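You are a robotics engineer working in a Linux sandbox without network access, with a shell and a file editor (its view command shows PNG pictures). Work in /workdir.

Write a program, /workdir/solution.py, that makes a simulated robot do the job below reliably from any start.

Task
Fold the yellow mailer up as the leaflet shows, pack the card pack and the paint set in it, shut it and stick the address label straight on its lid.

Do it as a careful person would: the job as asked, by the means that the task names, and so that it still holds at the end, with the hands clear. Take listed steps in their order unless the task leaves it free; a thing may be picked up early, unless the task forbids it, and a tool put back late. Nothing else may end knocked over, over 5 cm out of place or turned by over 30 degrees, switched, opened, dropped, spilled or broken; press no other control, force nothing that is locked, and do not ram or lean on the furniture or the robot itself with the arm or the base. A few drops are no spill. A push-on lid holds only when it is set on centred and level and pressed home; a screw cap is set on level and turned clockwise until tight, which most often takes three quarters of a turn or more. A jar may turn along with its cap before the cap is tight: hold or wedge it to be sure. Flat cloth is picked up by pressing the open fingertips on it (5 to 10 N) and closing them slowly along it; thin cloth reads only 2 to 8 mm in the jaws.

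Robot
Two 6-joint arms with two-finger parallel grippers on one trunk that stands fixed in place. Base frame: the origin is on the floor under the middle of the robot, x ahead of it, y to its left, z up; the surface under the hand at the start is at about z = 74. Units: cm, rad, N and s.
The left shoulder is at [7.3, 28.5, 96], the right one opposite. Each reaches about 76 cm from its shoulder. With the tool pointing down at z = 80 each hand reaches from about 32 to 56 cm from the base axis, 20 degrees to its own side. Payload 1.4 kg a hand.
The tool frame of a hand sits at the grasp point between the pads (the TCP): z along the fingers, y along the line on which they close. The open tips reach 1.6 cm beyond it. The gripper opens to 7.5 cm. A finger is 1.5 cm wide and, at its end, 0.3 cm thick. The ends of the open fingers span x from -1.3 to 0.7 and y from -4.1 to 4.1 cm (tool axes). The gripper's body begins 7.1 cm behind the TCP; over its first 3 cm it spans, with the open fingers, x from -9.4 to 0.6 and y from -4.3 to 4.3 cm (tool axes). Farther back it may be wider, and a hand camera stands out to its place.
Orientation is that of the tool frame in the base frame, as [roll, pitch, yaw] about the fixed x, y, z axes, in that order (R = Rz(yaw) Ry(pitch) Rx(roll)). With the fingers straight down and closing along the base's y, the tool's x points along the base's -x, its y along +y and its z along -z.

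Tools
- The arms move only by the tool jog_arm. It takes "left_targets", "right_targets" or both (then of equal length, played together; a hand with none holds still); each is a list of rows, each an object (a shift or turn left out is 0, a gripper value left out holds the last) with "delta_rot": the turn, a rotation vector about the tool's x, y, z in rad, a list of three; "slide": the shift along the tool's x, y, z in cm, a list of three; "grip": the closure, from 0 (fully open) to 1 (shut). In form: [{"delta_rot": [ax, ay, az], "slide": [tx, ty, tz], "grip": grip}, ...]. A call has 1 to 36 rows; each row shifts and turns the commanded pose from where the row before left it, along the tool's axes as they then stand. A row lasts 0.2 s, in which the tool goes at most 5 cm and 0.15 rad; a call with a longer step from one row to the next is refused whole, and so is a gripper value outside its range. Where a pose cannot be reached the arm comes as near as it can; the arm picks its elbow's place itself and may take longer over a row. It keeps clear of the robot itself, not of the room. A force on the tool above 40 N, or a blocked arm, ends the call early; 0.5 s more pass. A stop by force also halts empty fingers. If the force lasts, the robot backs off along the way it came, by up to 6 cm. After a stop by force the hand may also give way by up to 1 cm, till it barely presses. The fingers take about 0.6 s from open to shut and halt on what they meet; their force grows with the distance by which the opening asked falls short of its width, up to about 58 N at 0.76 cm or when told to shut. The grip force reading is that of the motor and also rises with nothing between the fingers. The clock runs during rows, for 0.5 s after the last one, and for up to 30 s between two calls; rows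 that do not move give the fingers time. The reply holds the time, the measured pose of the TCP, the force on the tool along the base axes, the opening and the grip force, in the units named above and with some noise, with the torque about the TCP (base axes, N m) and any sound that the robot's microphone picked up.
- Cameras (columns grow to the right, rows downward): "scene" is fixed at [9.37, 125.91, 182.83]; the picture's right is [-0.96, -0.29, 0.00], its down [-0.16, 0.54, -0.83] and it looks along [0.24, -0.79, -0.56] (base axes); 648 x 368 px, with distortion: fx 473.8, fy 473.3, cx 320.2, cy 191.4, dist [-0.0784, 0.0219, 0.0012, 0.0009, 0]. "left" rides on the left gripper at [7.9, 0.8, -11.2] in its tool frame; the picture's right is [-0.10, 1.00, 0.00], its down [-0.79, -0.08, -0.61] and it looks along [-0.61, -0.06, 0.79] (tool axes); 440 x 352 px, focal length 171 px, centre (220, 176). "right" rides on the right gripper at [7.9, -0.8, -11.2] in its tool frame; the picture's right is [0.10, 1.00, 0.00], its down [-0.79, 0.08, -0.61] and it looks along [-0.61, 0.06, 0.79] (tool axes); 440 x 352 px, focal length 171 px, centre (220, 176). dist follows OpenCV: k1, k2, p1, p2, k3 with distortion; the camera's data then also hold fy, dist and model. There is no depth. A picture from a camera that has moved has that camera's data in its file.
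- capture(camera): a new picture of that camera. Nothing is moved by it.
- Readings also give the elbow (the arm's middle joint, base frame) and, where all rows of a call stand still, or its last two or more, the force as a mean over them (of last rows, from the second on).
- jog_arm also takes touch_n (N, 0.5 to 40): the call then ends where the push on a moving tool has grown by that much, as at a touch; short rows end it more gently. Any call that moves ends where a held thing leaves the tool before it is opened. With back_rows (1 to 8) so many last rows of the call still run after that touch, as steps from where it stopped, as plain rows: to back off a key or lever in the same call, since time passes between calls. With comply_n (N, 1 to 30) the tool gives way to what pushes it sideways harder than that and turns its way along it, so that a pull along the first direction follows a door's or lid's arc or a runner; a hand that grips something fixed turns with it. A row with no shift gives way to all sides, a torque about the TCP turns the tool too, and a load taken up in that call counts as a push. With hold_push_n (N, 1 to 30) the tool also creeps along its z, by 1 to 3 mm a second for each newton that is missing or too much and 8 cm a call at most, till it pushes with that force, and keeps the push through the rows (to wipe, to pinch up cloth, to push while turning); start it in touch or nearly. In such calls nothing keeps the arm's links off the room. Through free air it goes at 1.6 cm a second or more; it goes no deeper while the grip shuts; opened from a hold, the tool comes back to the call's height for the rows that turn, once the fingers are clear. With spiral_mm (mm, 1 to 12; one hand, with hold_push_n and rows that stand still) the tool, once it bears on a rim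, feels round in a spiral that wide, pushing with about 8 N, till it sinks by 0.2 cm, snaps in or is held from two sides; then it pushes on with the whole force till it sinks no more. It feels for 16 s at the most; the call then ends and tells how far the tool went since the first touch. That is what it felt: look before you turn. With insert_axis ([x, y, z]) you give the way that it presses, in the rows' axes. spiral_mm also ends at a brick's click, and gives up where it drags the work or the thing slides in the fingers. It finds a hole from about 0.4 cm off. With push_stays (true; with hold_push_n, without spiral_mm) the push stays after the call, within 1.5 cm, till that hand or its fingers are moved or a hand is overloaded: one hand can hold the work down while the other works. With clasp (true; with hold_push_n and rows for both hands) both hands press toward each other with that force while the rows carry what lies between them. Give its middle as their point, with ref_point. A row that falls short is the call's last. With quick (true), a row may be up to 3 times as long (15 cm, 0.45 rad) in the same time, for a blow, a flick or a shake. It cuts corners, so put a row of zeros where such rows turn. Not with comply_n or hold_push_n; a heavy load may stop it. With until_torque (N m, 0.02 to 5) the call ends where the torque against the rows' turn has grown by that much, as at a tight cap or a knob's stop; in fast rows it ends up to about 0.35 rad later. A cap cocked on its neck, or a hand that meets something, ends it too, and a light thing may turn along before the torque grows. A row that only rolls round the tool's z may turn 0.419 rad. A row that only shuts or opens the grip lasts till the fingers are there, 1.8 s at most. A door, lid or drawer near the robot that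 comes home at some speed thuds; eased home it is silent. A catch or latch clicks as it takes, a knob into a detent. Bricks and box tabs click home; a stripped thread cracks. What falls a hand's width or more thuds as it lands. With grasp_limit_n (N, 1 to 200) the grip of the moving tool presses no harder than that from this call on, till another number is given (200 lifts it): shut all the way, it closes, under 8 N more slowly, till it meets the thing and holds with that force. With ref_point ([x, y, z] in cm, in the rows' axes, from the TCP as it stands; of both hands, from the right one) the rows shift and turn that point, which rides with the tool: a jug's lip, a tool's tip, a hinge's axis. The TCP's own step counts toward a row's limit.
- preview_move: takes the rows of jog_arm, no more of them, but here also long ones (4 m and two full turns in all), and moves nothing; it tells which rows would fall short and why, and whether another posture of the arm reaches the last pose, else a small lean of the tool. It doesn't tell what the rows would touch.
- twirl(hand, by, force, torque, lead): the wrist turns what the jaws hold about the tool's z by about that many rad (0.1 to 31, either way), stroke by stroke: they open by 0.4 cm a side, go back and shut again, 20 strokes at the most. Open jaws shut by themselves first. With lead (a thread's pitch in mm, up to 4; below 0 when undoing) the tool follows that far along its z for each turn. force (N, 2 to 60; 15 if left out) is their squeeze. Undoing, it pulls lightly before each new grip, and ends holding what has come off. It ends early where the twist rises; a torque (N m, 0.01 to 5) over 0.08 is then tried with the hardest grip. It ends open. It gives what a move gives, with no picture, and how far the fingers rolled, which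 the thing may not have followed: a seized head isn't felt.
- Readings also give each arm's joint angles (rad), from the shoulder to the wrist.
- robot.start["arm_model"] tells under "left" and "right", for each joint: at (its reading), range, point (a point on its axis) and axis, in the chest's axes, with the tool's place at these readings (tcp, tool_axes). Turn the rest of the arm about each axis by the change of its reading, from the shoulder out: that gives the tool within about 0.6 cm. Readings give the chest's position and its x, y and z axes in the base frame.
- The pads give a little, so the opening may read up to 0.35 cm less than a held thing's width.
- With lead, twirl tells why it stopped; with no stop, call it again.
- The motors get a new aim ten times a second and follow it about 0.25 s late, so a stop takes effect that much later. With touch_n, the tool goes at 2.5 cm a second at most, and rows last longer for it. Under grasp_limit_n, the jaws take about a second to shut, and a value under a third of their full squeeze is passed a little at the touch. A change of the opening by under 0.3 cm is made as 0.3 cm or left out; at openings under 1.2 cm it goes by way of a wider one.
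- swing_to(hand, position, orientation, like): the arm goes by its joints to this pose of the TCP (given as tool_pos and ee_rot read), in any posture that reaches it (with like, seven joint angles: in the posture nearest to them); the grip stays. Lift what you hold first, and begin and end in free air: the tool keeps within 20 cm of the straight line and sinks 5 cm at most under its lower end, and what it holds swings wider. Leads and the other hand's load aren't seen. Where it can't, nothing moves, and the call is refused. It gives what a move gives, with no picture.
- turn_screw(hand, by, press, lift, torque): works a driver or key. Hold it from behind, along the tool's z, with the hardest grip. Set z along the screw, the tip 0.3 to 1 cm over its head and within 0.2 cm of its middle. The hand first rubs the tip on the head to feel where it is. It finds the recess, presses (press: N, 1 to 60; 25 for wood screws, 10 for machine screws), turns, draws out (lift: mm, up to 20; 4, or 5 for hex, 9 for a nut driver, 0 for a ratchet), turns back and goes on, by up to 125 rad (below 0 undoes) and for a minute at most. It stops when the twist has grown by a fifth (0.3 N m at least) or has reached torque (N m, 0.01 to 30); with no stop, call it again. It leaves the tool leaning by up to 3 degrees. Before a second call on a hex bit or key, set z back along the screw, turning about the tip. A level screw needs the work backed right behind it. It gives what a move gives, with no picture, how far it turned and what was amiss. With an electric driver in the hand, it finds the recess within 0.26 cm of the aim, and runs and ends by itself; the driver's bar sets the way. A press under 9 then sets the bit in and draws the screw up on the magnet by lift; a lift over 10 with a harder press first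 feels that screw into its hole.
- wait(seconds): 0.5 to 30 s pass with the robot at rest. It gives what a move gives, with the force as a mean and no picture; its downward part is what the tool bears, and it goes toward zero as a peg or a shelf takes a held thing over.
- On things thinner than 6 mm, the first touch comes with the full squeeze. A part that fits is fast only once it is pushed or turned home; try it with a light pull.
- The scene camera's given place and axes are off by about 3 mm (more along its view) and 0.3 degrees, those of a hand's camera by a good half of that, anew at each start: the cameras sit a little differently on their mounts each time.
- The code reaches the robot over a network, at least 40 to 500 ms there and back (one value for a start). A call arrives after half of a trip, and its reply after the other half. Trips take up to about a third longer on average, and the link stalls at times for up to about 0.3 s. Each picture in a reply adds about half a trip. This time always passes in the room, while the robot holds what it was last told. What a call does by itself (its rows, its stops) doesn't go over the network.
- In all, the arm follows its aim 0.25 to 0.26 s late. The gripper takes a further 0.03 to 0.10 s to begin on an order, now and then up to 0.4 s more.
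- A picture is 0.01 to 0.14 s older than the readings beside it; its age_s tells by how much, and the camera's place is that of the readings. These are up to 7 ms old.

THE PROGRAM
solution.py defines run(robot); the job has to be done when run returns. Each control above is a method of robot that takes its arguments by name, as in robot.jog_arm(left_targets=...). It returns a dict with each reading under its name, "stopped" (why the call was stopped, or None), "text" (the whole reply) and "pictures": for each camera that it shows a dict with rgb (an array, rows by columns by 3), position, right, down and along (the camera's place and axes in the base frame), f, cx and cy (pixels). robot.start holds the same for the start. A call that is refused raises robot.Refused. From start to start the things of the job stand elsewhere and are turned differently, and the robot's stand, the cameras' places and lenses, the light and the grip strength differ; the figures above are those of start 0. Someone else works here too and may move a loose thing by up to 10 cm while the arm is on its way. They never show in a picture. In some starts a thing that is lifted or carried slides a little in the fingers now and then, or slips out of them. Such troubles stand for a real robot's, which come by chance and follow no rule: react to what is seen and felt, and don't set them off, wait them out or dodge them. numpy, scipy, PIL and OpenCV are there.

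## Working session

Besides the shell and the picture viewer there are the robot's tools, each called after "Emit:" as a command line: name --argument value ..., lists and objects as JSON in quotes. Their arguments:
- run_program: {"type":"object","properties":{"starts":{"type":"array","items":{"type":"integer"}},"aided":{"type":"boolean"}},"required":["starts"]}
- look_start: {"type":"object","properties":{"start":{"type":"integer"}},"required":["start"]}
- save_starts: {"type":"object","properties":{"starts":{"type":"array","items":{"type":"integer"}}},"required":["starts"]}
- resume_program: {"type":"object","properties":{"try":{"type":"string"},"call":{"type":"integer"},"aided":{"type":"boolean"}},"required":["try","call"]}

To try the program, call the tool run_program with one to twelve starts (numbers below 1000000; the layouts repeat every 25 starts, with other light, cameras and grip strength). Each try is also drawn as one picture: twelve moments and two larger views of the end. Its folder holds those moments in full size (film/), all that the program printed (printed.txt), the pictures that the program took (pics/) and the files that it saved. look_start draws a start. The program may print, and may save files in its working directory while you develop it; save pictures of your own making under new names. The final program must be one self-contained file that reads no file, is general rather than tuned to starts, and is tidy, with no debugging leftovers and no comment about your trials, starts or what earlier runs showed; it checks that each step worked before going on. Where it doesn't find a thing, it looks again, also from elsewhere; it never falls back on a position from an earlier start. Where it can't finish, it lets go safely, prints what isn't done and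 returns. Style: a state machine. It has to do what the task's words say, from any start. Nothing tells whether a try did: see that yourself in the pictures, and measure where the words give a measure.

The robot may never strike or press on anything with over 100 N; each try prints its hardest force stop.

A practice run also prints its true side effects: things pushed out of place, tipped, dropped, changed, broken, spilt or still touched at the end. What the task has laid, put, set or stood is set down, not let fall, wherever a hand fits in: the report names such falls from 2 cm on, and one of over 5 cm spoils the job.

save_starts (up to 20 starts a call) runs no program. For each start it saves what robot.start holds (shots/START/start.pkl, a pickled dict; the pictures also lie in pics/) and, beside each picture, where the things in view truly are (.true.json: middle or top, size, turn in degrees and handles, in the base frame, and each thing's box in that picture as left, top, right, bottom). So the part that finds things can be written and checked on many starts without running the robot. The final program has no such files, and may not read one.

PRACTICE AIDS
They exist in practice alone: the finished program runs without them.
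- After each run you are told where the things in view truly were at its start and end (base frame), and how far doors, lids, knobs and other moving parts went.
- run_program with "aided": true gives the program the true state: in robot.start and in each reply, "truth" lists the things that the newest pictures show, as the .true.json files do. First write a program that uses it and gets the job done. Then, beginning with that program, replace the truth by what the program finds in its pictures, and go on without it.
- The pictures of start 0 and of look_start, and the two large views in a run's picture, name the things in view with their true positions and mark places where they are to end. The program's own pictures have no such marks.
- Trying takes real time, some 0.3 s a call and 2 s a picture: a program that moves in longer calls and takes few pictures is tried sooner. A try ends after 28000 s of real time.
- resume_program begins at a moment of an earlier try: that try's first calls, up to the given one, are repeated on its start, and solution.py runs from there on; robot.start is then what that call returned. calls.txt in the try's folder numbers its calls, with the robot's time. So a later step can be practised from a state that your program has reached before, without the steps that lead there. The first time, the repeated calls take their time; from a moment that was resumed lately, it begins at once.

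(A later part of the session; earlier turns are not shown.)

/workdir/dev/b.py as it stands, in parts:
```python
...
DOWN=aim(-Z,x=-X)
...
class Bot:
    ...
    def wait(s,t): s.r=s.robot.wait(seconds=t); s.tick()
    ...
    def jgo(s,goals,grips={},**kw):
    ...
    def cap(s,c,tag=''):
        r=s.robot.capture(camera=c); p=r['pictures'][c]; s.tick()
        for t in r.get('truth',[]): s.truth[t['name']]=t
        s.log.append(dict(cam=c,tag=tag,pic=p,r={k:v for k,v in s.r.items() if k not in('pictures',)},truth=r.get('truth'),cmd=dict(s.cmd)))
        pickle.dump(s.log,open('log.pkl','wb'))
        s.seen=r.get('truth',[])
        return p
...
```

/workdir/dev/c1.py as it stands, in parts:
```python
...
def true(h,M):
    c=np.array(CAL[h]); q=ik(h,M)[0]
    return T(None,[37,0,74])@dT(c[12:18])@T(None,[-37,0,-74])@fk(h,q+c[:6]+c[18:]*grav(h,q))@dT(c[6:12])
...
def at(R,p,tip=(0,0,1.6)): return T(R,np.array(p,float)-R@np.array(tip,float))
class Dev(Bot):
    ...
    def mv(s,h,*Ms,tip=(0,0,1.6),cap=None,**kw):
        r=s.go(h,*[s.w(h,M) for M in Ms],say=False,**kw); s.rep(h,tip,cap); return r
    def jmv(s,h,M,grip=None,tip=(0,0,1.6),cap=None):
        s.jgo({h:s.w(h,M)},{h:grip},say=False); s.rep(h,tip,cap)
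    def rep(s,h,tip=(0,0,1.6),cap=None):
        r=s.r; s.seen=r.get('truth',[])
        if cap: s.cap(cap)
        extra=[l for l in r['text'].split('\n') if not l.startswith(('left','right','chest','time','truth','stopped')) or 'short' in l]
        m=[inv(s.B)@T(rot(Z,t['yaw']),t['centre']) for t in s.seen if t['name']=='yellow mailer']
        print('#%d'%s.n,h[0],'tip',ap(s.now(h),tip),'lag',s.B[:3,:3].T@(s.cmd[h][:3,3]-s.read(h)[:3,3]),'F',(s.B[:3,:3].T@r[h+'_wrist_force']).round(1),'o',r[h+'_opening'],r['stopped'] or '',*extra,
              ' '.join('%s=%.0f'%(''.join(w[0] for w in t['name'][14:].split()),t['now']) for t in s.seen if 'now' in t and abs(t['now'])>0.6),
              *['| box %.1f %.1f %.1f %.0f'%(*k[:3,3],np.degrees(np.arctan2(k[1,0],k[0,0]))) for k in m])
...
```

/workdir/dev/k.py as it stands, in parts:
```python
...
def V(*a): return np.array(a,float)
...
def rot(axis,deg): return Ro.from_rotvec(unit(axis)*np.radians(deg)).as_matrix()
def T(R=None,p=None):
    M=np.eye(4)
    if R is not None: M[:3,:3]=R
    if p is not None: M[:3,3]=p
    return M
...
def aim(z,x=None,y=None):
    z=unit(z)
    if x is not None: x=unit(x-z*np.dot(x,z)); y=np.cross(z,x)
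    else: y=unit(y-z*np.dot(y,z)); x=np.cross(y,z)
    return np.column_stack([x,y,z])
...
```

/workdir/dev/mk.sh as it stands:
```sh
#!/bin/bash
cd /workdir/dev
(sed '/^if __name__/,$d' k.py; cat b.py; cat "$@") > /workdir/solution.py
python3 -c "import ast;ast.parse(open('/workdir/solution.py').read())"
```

View /workdir/start0/pics/000_scene.png

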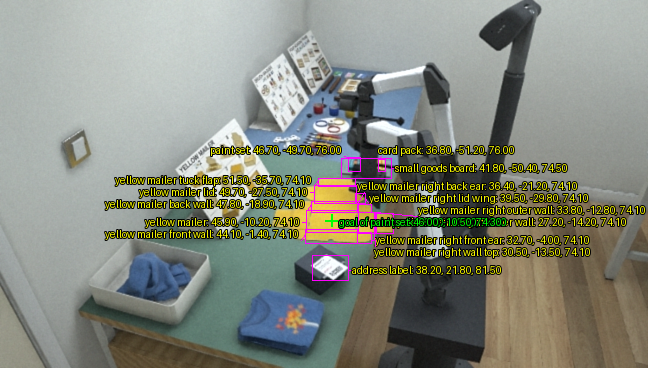

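```bash
cd /workdir; ls runs/011_start1 runs/011_start1/*/; cat runs/011_start1/printed.txt; cat dev/flat.py dev/rect.py dev/cal2.py dev/u.py; python3 -c "
import json
for t in json.load(open('shots/1/pics/000_scene.true.json')): print(t)
" | cut -c1-400
```

```text
runs/011_start1:
calls.txt
film
film.png
log.pkl
pics
printed.txt
solution.py
states.pkl

runs/011_start1/film/:
00_0s.png
01_0s.png
02_6s.png
03_6s.png
04_6s.png
05_6s.png
06_13s.png
07_13s.png
08_13s.png
09_13s.png
10_16s.png
11_16s.png

runs/011_start1/pics/:
000_left.json
000_left.png
000_right.json
000_right.png
000_scene.json
000_scene.png
010_right.json
010_right.png
012_right.json
012_right.png
014_right.json
014_right.png
#2 l tip [-2.94  2.94  4.45] lag [-0.06  0.06 -0.45] F [ 0.8 -0.3  0.9] o 0.0   | box 0.0 0.0 0.1 0
#3 l tip [-2.8   3.26  0.64] lag [-0.19 -0.25 -1.23] F [ 0.3 -0.5  4.2] o 0.0   | box 0.0 0.0 0.1 0
#4 l tip [-1.97  0.21  0.7 ] lag [-1.01 -2.62 -1.21] F [-0.2  3.4  5.1] o 0.0   | box 0.6 -1.9 0.1 1
#5 l tip [-1.97  0.23  0.64] lag [-1.   -1.95 -1.76] F [-1.9 -1.5  6.5] o 0.0   | box 0.6 -1.9 0.1 1
B [34.8, 0.7, 74.1] -87.0
#6 r tip [ 6.74 -9.74  8.18] lag [ 0.21 -0.24 -0.22] F [-1.3  2.1  0.1] o 7.5   | box 0.0 0.0 0.1 -0
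#8 r tip [  6.68 -12.48  -0.01] lag [ 0.26 -0.12 -2.03] F [ 5.5 -5.9 22.7] o 7.43   | box 0.0 0.0 0.1 -0
#10 r tip [  6.83 -11.34   0.72] lag [ 0.17  0.72 -0.07] F [ 0.3 -0.7  0.2] o 7.5   | box 0.0 0.0 0.1 -0
#12 r tip [ 6.79 -9.77  1.55] lag [ 0.2   0.27 -0.04] F [ 0.3 -1.   0.5] o 7.5   | box 0.0 0.0 0.1 -0
from rect import *
from scipy.optimize import least_squares
from scipy.ndimage import map_coordinates
HALF=[(0,-10.95),(0.55,-11.1),(0.95,-11.5),(1.1,-11.95),(9,-11.95),(9,-11.85),(12.3,-11.65),(14.5,-10.15),(14.5,-5.95),(15.44,-5.95),(15.44,-5.65),(16.1,-5.65),(22,-5.35),(22,5.35),(16.1,5.65),(15.44,5.65),(15.44,5.95),(14.5,5.95),(14.5,10.15),(12.3,11.65),(9,11.85),(8.3,12.05),(9.5,12.6),(11,13.7),(12.4,15.5),(13.4,17.1),(13.45,19),(13.3,21.1),(8.4,22.85),(8.2,23.5),(7.75,23.5),(7.75,27),(7.5,27.9),(6.7,28.65),(5.6,28.95),(0,28.95)]
OUT=np.array(HALF+[(-x,y) for x,y in HALF[-2:0:-1]])
def samples(poly,step=0.4,minlen=1.5):
    P=[];N=[]
    for a,b in zip(poly,np.roll(poly,-1,0)):
        L=np.linalg.norm(b-a)
        if L<minlen: continue
        n=int(L/step); t=(np.arange(n)+.5)/n; t=t[(t*L>0.3)&((1-t)*L>0.3)]
        P+=list(a+np.outer(t,b-a)); N+=[[(b-a)[1]/L,-(b-a)[0]/L]]*len(t)
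    return np.array(P),np.array(N)
def yellow(rgb):
    i=rgb.astype(np.float32); return (i[...,0]-i[...,2])/(i.sum(-1)+40)
def dT(x): return T(Ro.from_rotvec(x[:3]).as_matrix(),x[3:6])
def fit(p,B,C,draw=None):
    rgb=p['rgb'].astype(np.float32); Yl=rgb[...,0]-rgb[...,2]; dark=cv2.dilate((rgb.max(-1)<62).astype(np.uint8),np.ones((3,3)))
    P2,N2=samples(OUT); N3=np.c_[N2,N2[:,0]*0]
    for rng in [25,16,8,4,3,3]:
        c=ap(inv(B),C[:3,3]); near=((c[:2]-P2)*N2).sum(1)>0
        P=ap(B,np.c_[P2,np.where(near,0.15,0.3)]); uv=proj(p,P,C); t3=np.cross(Z,N3)@B[:3,:3].T
        t=proj(p,P+.01*t3,C)-uv; n=np.c_[t[:,1],-t[:,0]]; n/=np.linalg.norm(n,axis=1)[:,None]
        n*=np.sign(((proj(p,P+.01*N3@B[:3,:3].T,C)-uv)*n).sum(1))[:,None]
        s=np.arange(-rng-1.5,rng+1.51,.5); S=uv[:,None]+s[None,:,None]*n[:,None]
        pr=map_coordinates(Yl,[S[...,1],S[...,0]],order=1,cval=np.nan); dk=map_coordinates(dark,[S[...,1],S[...,0]],order=0,cval=1)
        g=np.nan_to_num(pr[:,:-4]-pr[:,4:])*(dk[:,4:]==0); sc=s[2:-2]; i=np.clip(g.argmax(1),1,len(sc)-2); j=np.arange(len(i))
        a,b,c_=g[j,i-1],g[j,i],g[j,i+1]; off=sc[i]+.5*np.clip(.5*(a-c_)/(a-2*b+c_-1e-6),-1,1)
        ok=(b>35)&(ap(inv(C),P)[:,2]>3); E=(uv+off[:,None]*n)[ok]
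        f=lambda x:((proj(p,P[ok],C@dT(x))-E)*n[ok]).sum(1)
        r=least_squares(f,np.zeros(6),loss='cauchy',f_scale=max(.4,rng/8),x_scale=[.05]*3+[1]*3); C=C@dT(r.x)
    return C,r.fun,P2[ok],N2[ok],E
if __name__=='__main__':
    log=pickle.load(open('/workdir/runs/005_start1/log.pkl','rb')); B=T(rot(Z,-88.3),[36.7,1.4,74]); ims=[]
    for L in log:
        if L['cam']!='left': continue
        p=L['pic']; r=L['r']; M=T(Ro.from_euler('xyz',r['left_ee_rot']).as_matrix(),r['left_tool_pos']); Cr=camT(p); mount=inv(M)@Cr
        C,res,_,_,E=fit(p,B,Cr); Mt=C@inv(mount)
        print(M[:3,3],len(res),'med %.2f'%np.median(abs(res)),'dp',Mt[:3,3]-M[:3,3],'rot(base)',np.degrees(Ro.from_matrix(Mt[:3,:3]@M[:3,:3].T).as_rotvec()),mount[:3,3])
        im=rect(p,B,C); cv2.polylines(im,[np.round((OUT-[-24,31])*[30,-30]).astype(np.int32)],True,(255,0,0)); ims.append(im)
    W=ims[6].copy(); W[:600]=ims[2][:600]; W[:330]=ims[5][:330]; W[600:1000,1000:]=ims[7][600:1000,1000:]
    cv2.imwrite('/workdir/v/m.png',grid(W)[:,:,::-1])
    print(mount)
from u import *
from k import *
def camT(p): return T(np.column_stack([p['right'],p['down'],p['along']]),p['position'])
def proj(p,P,C=None):
    C=camT(p) if C is None else C
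    Q=ap(inv(C),P); K,D=KD(p); x=Q[...,0]/Q[...,2];y=Q[...,1]/Q[...,2]; r=x*x+y*y
    k=1+D[0]*r+D[1]*r*r+D[4]*r**3
    xd=x*k+2*D[2]*x*y+D[3]*(r+2*x*x); yd=y*k+D[2]*(r+2*y*y)+2*D[3]*x*y
    return np.stack([K[0,0]*xd+K[0,2],K[1,1]*yd+K[1,2]],-1)
def rect(p,B,C=None,s=30,z=0.3,ext=(-24,24,-14,31)):
    gx,gy=np.meshgrid(np.arange(ext[0],ext[1],1/s),np.arange(ext[3],ext[2],-1/s))
    P=ap(B,np.stack([gx,gy,gx*0+z],-1)); uv=proj(p,P,C).astype(np.float32)
    return cv2.remap(p['rgb'],uv[...,0],uv[...,1],cv2.INTER_CUBIC)
def grid(im,s=30,ext=(-24,24,-14,31),step=2):
    im=im.copy()
    for x in range(ext[0],ext[1],step):
        for y in range(ext[2],ext[3],step):
            cv2.circle(im,(int((x-ext[0])*s),int((ext[3]-y)*s)),1,(0,0,255),-1)
        cv2.putText(im,str(x),(int((x-ext[0])*s)-8,12),0,0.4,(255,255,255))
    for y in range(ext[2],ext[3],step): cv2.putText(im,str(y),(0,int((ext[3]-y)*s)+4),0,0.4,(255,255,255))
    return im
def boxT(t): return T(rot(Z,t['yaw']),[*t['centre'][:2],74])
if __name__=='__main__':
    # align several scene views on each other and take the median
    ims=[]
    for s in [2,3,7,12,13,14,18,20,23,9,6]:
        ims.append(rect(start(s)['pictures']['scene'],boxT(truth(s)['yellow mailer'])))
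    def yel(i): i=i.astype(np.float32); return np.clip(((i[...,0]-i[...,2])/(i.sum(-1)+30)-0.1)*5,0,1)
    ref=yel(ims[6]); out=[]
    for im in ims:
        W=np.eye(2,3,dtype=np.float32)
        _,W=cv2.findTransformECC(cv2.GaussianBlur(ref,(0,0),6),cv2.GaussianBlur(yel(im),(0,0),6),W,cv2.MOTION_EUCLIDEAN)
        print(W[:,2]/30); a=cv2.warpAffine(im,W,im.shape[1::-1],flags=cv2.INTER_LINEAR+cv2.WARP_INVERSE_MAP).astype(float)
        out.append(a*200/np.median(a[900:950,700:740,0]))
    cv2.imwrite('/workdir/v/m.png',grid(np.clip(np.median(out,0),0,255).astype(np.uint8))[:,:,::-1])
from flat import *
data=pickle.load(open('cal.pkl','rb'))
def grav(h,q):
    def U(q):
        M,P,R5=fk(h,q,True)
        return 1.3*(P[0][2]+P[1][2])/2+1.0*(P[1][2]+P[2][2])/2+.45*P[2][2]+.4*P[3][2]+.9*ap(M,[-4.0,0,-9])[2]
    return np.array([(U(q+1e-4*e)-U(q))/1e-4 for e in np.eye(6)])*-0.098
def run(D,h,parts):
    Q=[ik(h,d[0])[0] for d in D]; G=[grav(h,q) for q in Q]; S=[np.sign(ik(h,d[3])[0]-q) for d,q in zip(D,Q)]
    sz={'dq':6,'g':6,'tool':6,'base':6,'sg':6,'dir':6,'gain':6}
    sig={'dq':[.05]*6,'g':[.02]*6,'tool':[.005]*3+[.2]*3,'base':[.01]*3+[.3]*3,'sg':[.02]*6,'dir':[.01]*6,'gain':[.02]*6}
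    sg=np.concatenate([sig[p] for p in parts])
    def f(x,full=False):
        v={p:np.zeros(6) for p in sz}; v.update({p:x[6*i:6*i+6] for i,p in enumerate(parts)}); out=[]
        for d,q,g,s in zip(D,Q,G,S):
            Bs=T(None,[37,0,74])@dT(v['base'])@T(None,[-37,0,-74])
            M=Bs@fk(h,q+v['dq']+v['g']*g+v['sg']*np.tanh(g/0.1)+v['dir']*s+v['gain']*(q-[.5,.4,1.8,.6,1.57,0]))@dT(v['tool'])
            e=inv(M)@d[1]; out.append(np.r_[e[:3,3],np.degrees(Ro.from_matrix(e[:3,:3]).as_rotvec())])
        out=np.array(out)
        if full: return out,v
        return np.r_[(out/[.05,.05,.05,.15,.15,.15]).ravel(),x/sg]
    r=least_squares(f,np.zeros(6*len(parts)),loss='soft_l1',x_scale=sg); o,v=f(r.x,True)
    print(' ',parts,'rms',np.sqrt((o**2).mean(0)))
    return v
for k,D in data.items():
    D=[d for d in D if d[2]<.35]; print(k,len(D))
    for parts in [['dq','tool','base'],['dq','tool','base','g'],['dq','tool','base','g','sg'],['dq','tool','base','g','dir'],['dq','tool','base','g','gain'],['dq','tool','base','g','sg','dir']]:
        v=run(D,k[1],parts)
    for p in parts: print('     ',p,np.degrees(v[p]) if p not in('tool','base') else np.r_[np.degrees(v[p][:3]),v[p][3:]])
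import numpy as np, pickle, json, cv2
np.set_printoptions(precision=2,suppress=True,linewidth=160)
def start(s): return pickle.load(open(f'/workdir/shots/{s}/start.pkl','rb'))
def truth(s):
    T={}
    for c in ['scene','left','right']:
        for t in json.load(open(f'/workdir/shots/{s}/pics/000_{c}.true.json'))['things']: T[t['name']]=t
    return T
def loadpic(f):
    p=json.load(open(f[:-4]+'.json'))
    p={k:(np.array(v) if isinstance(v,list) else v) for k,v in p.items()}
    p['rgb']=cv2.imread(f)[:,:,::-1].copy(); return p
def KD(p): return np.array([[p['f'],0,p['cx']],[0,p.get('fy',p['f']),p['cy']],[0,0,1.]]),np.array(p.get('dist',[0,0,0,0,0]),float)
def ray(p,uv):
    K,D=KD(p); n=cv2.undistortPoints(np.array(uv,float).reshape(-1,1,2),K,D).reshape(-1,2)
    return n[:,:1]*p['right']+n[:,1:]*p['down']+p['along']
def onz(p,uv,z):
    d=ray(p,uv); return p['position']+d*((z-p['position'][2])/d[:,2:])
time_s
things
```

```bash
cd /workdir/dev; cat > e4.py <<'EOF'
import os
VAR=int(os.getcwd().split('start')[-1])//25
def tiltX(a): return aim(rot(X,a)@-Z,x=X)   # a>0: fingers point to +Y (body toward -Y)
def hold(b,p=(-4,2)):
    RL=aim([0.5,0.0,-1],x=V(-.6,-1,0))
    b.jmv('left',at(RL,[*p,4]),grip=1); b.mv('left',at(RL,[*p,-1.6]),v=1)
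def run(robot):
    b=Dev(robot); h='right'
    inn=V(0,-3.75,1.6); out=V(0,3.75,1.6)
    if VAR in(0,1):
        b.jgo({'left':T(DOWN,[32,25,97])},say=False)
        g,dz=[(5,-1.5),(8,-2.5)][VAR]
        b.jmv(h,at(tiltX(3),[5,-5.1,4],inn),grip=0,tip=inn)
        b.mv(h,at(tiltX(3),[5,-5.1,dz],inn),tip=inn,v=1,cap='right')
        b.mv(h,at(tiltX(3),[5,-5.1,dz],inn),tip=inn,grip=1,grasp_limit_n=g)
        for a in (-3,-10,-20,-30,-40): b.mv(h,at(tiltX(a),[5,-5.5,dz],inn),tip=inn,w=.06)
        b.cap('right')
        b.mv(h,at(tiltX(a),[5,-5.5,dz],inn),tip=inn,grip=0)
        b.mv(h,at(tiltX(a),[5,-5.5,8],inn),tip=inn)
        b.wait(5); b.rep(h)
    else:
        hold(b)
        a,push=[(0,1.5),(0,3),(10,1.5),(10,3)][VAR-2]
        R=tiltX(-10) if 0 else tiltX(12+a)
        b.jmv(h,at(R,[5,-13,4],out),grip=0.6,tip=out*[1,.4,1]); out=out*[1,.4,1]
        b.mv(h,at(R,[5,-13,4],out),at(R,[5,-13,-.6],out),tip=out,v=1)
        b.mv(h,at(R,[5,-11.95+push,-.6],out),tip=out,v=1,cap='right')
        b.mv(h,at(R,[5,-11.95+push,1],out),tip=out,v=.4)
        b.mv(h,at(R,[5,-11.95+push,2],out),tip=out,v=.4,grip=0)
        b.wait(2); b.rep(h,cap='right')
EOF
./mk.sh c1.py e4.py
```

```text
(no output)
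```

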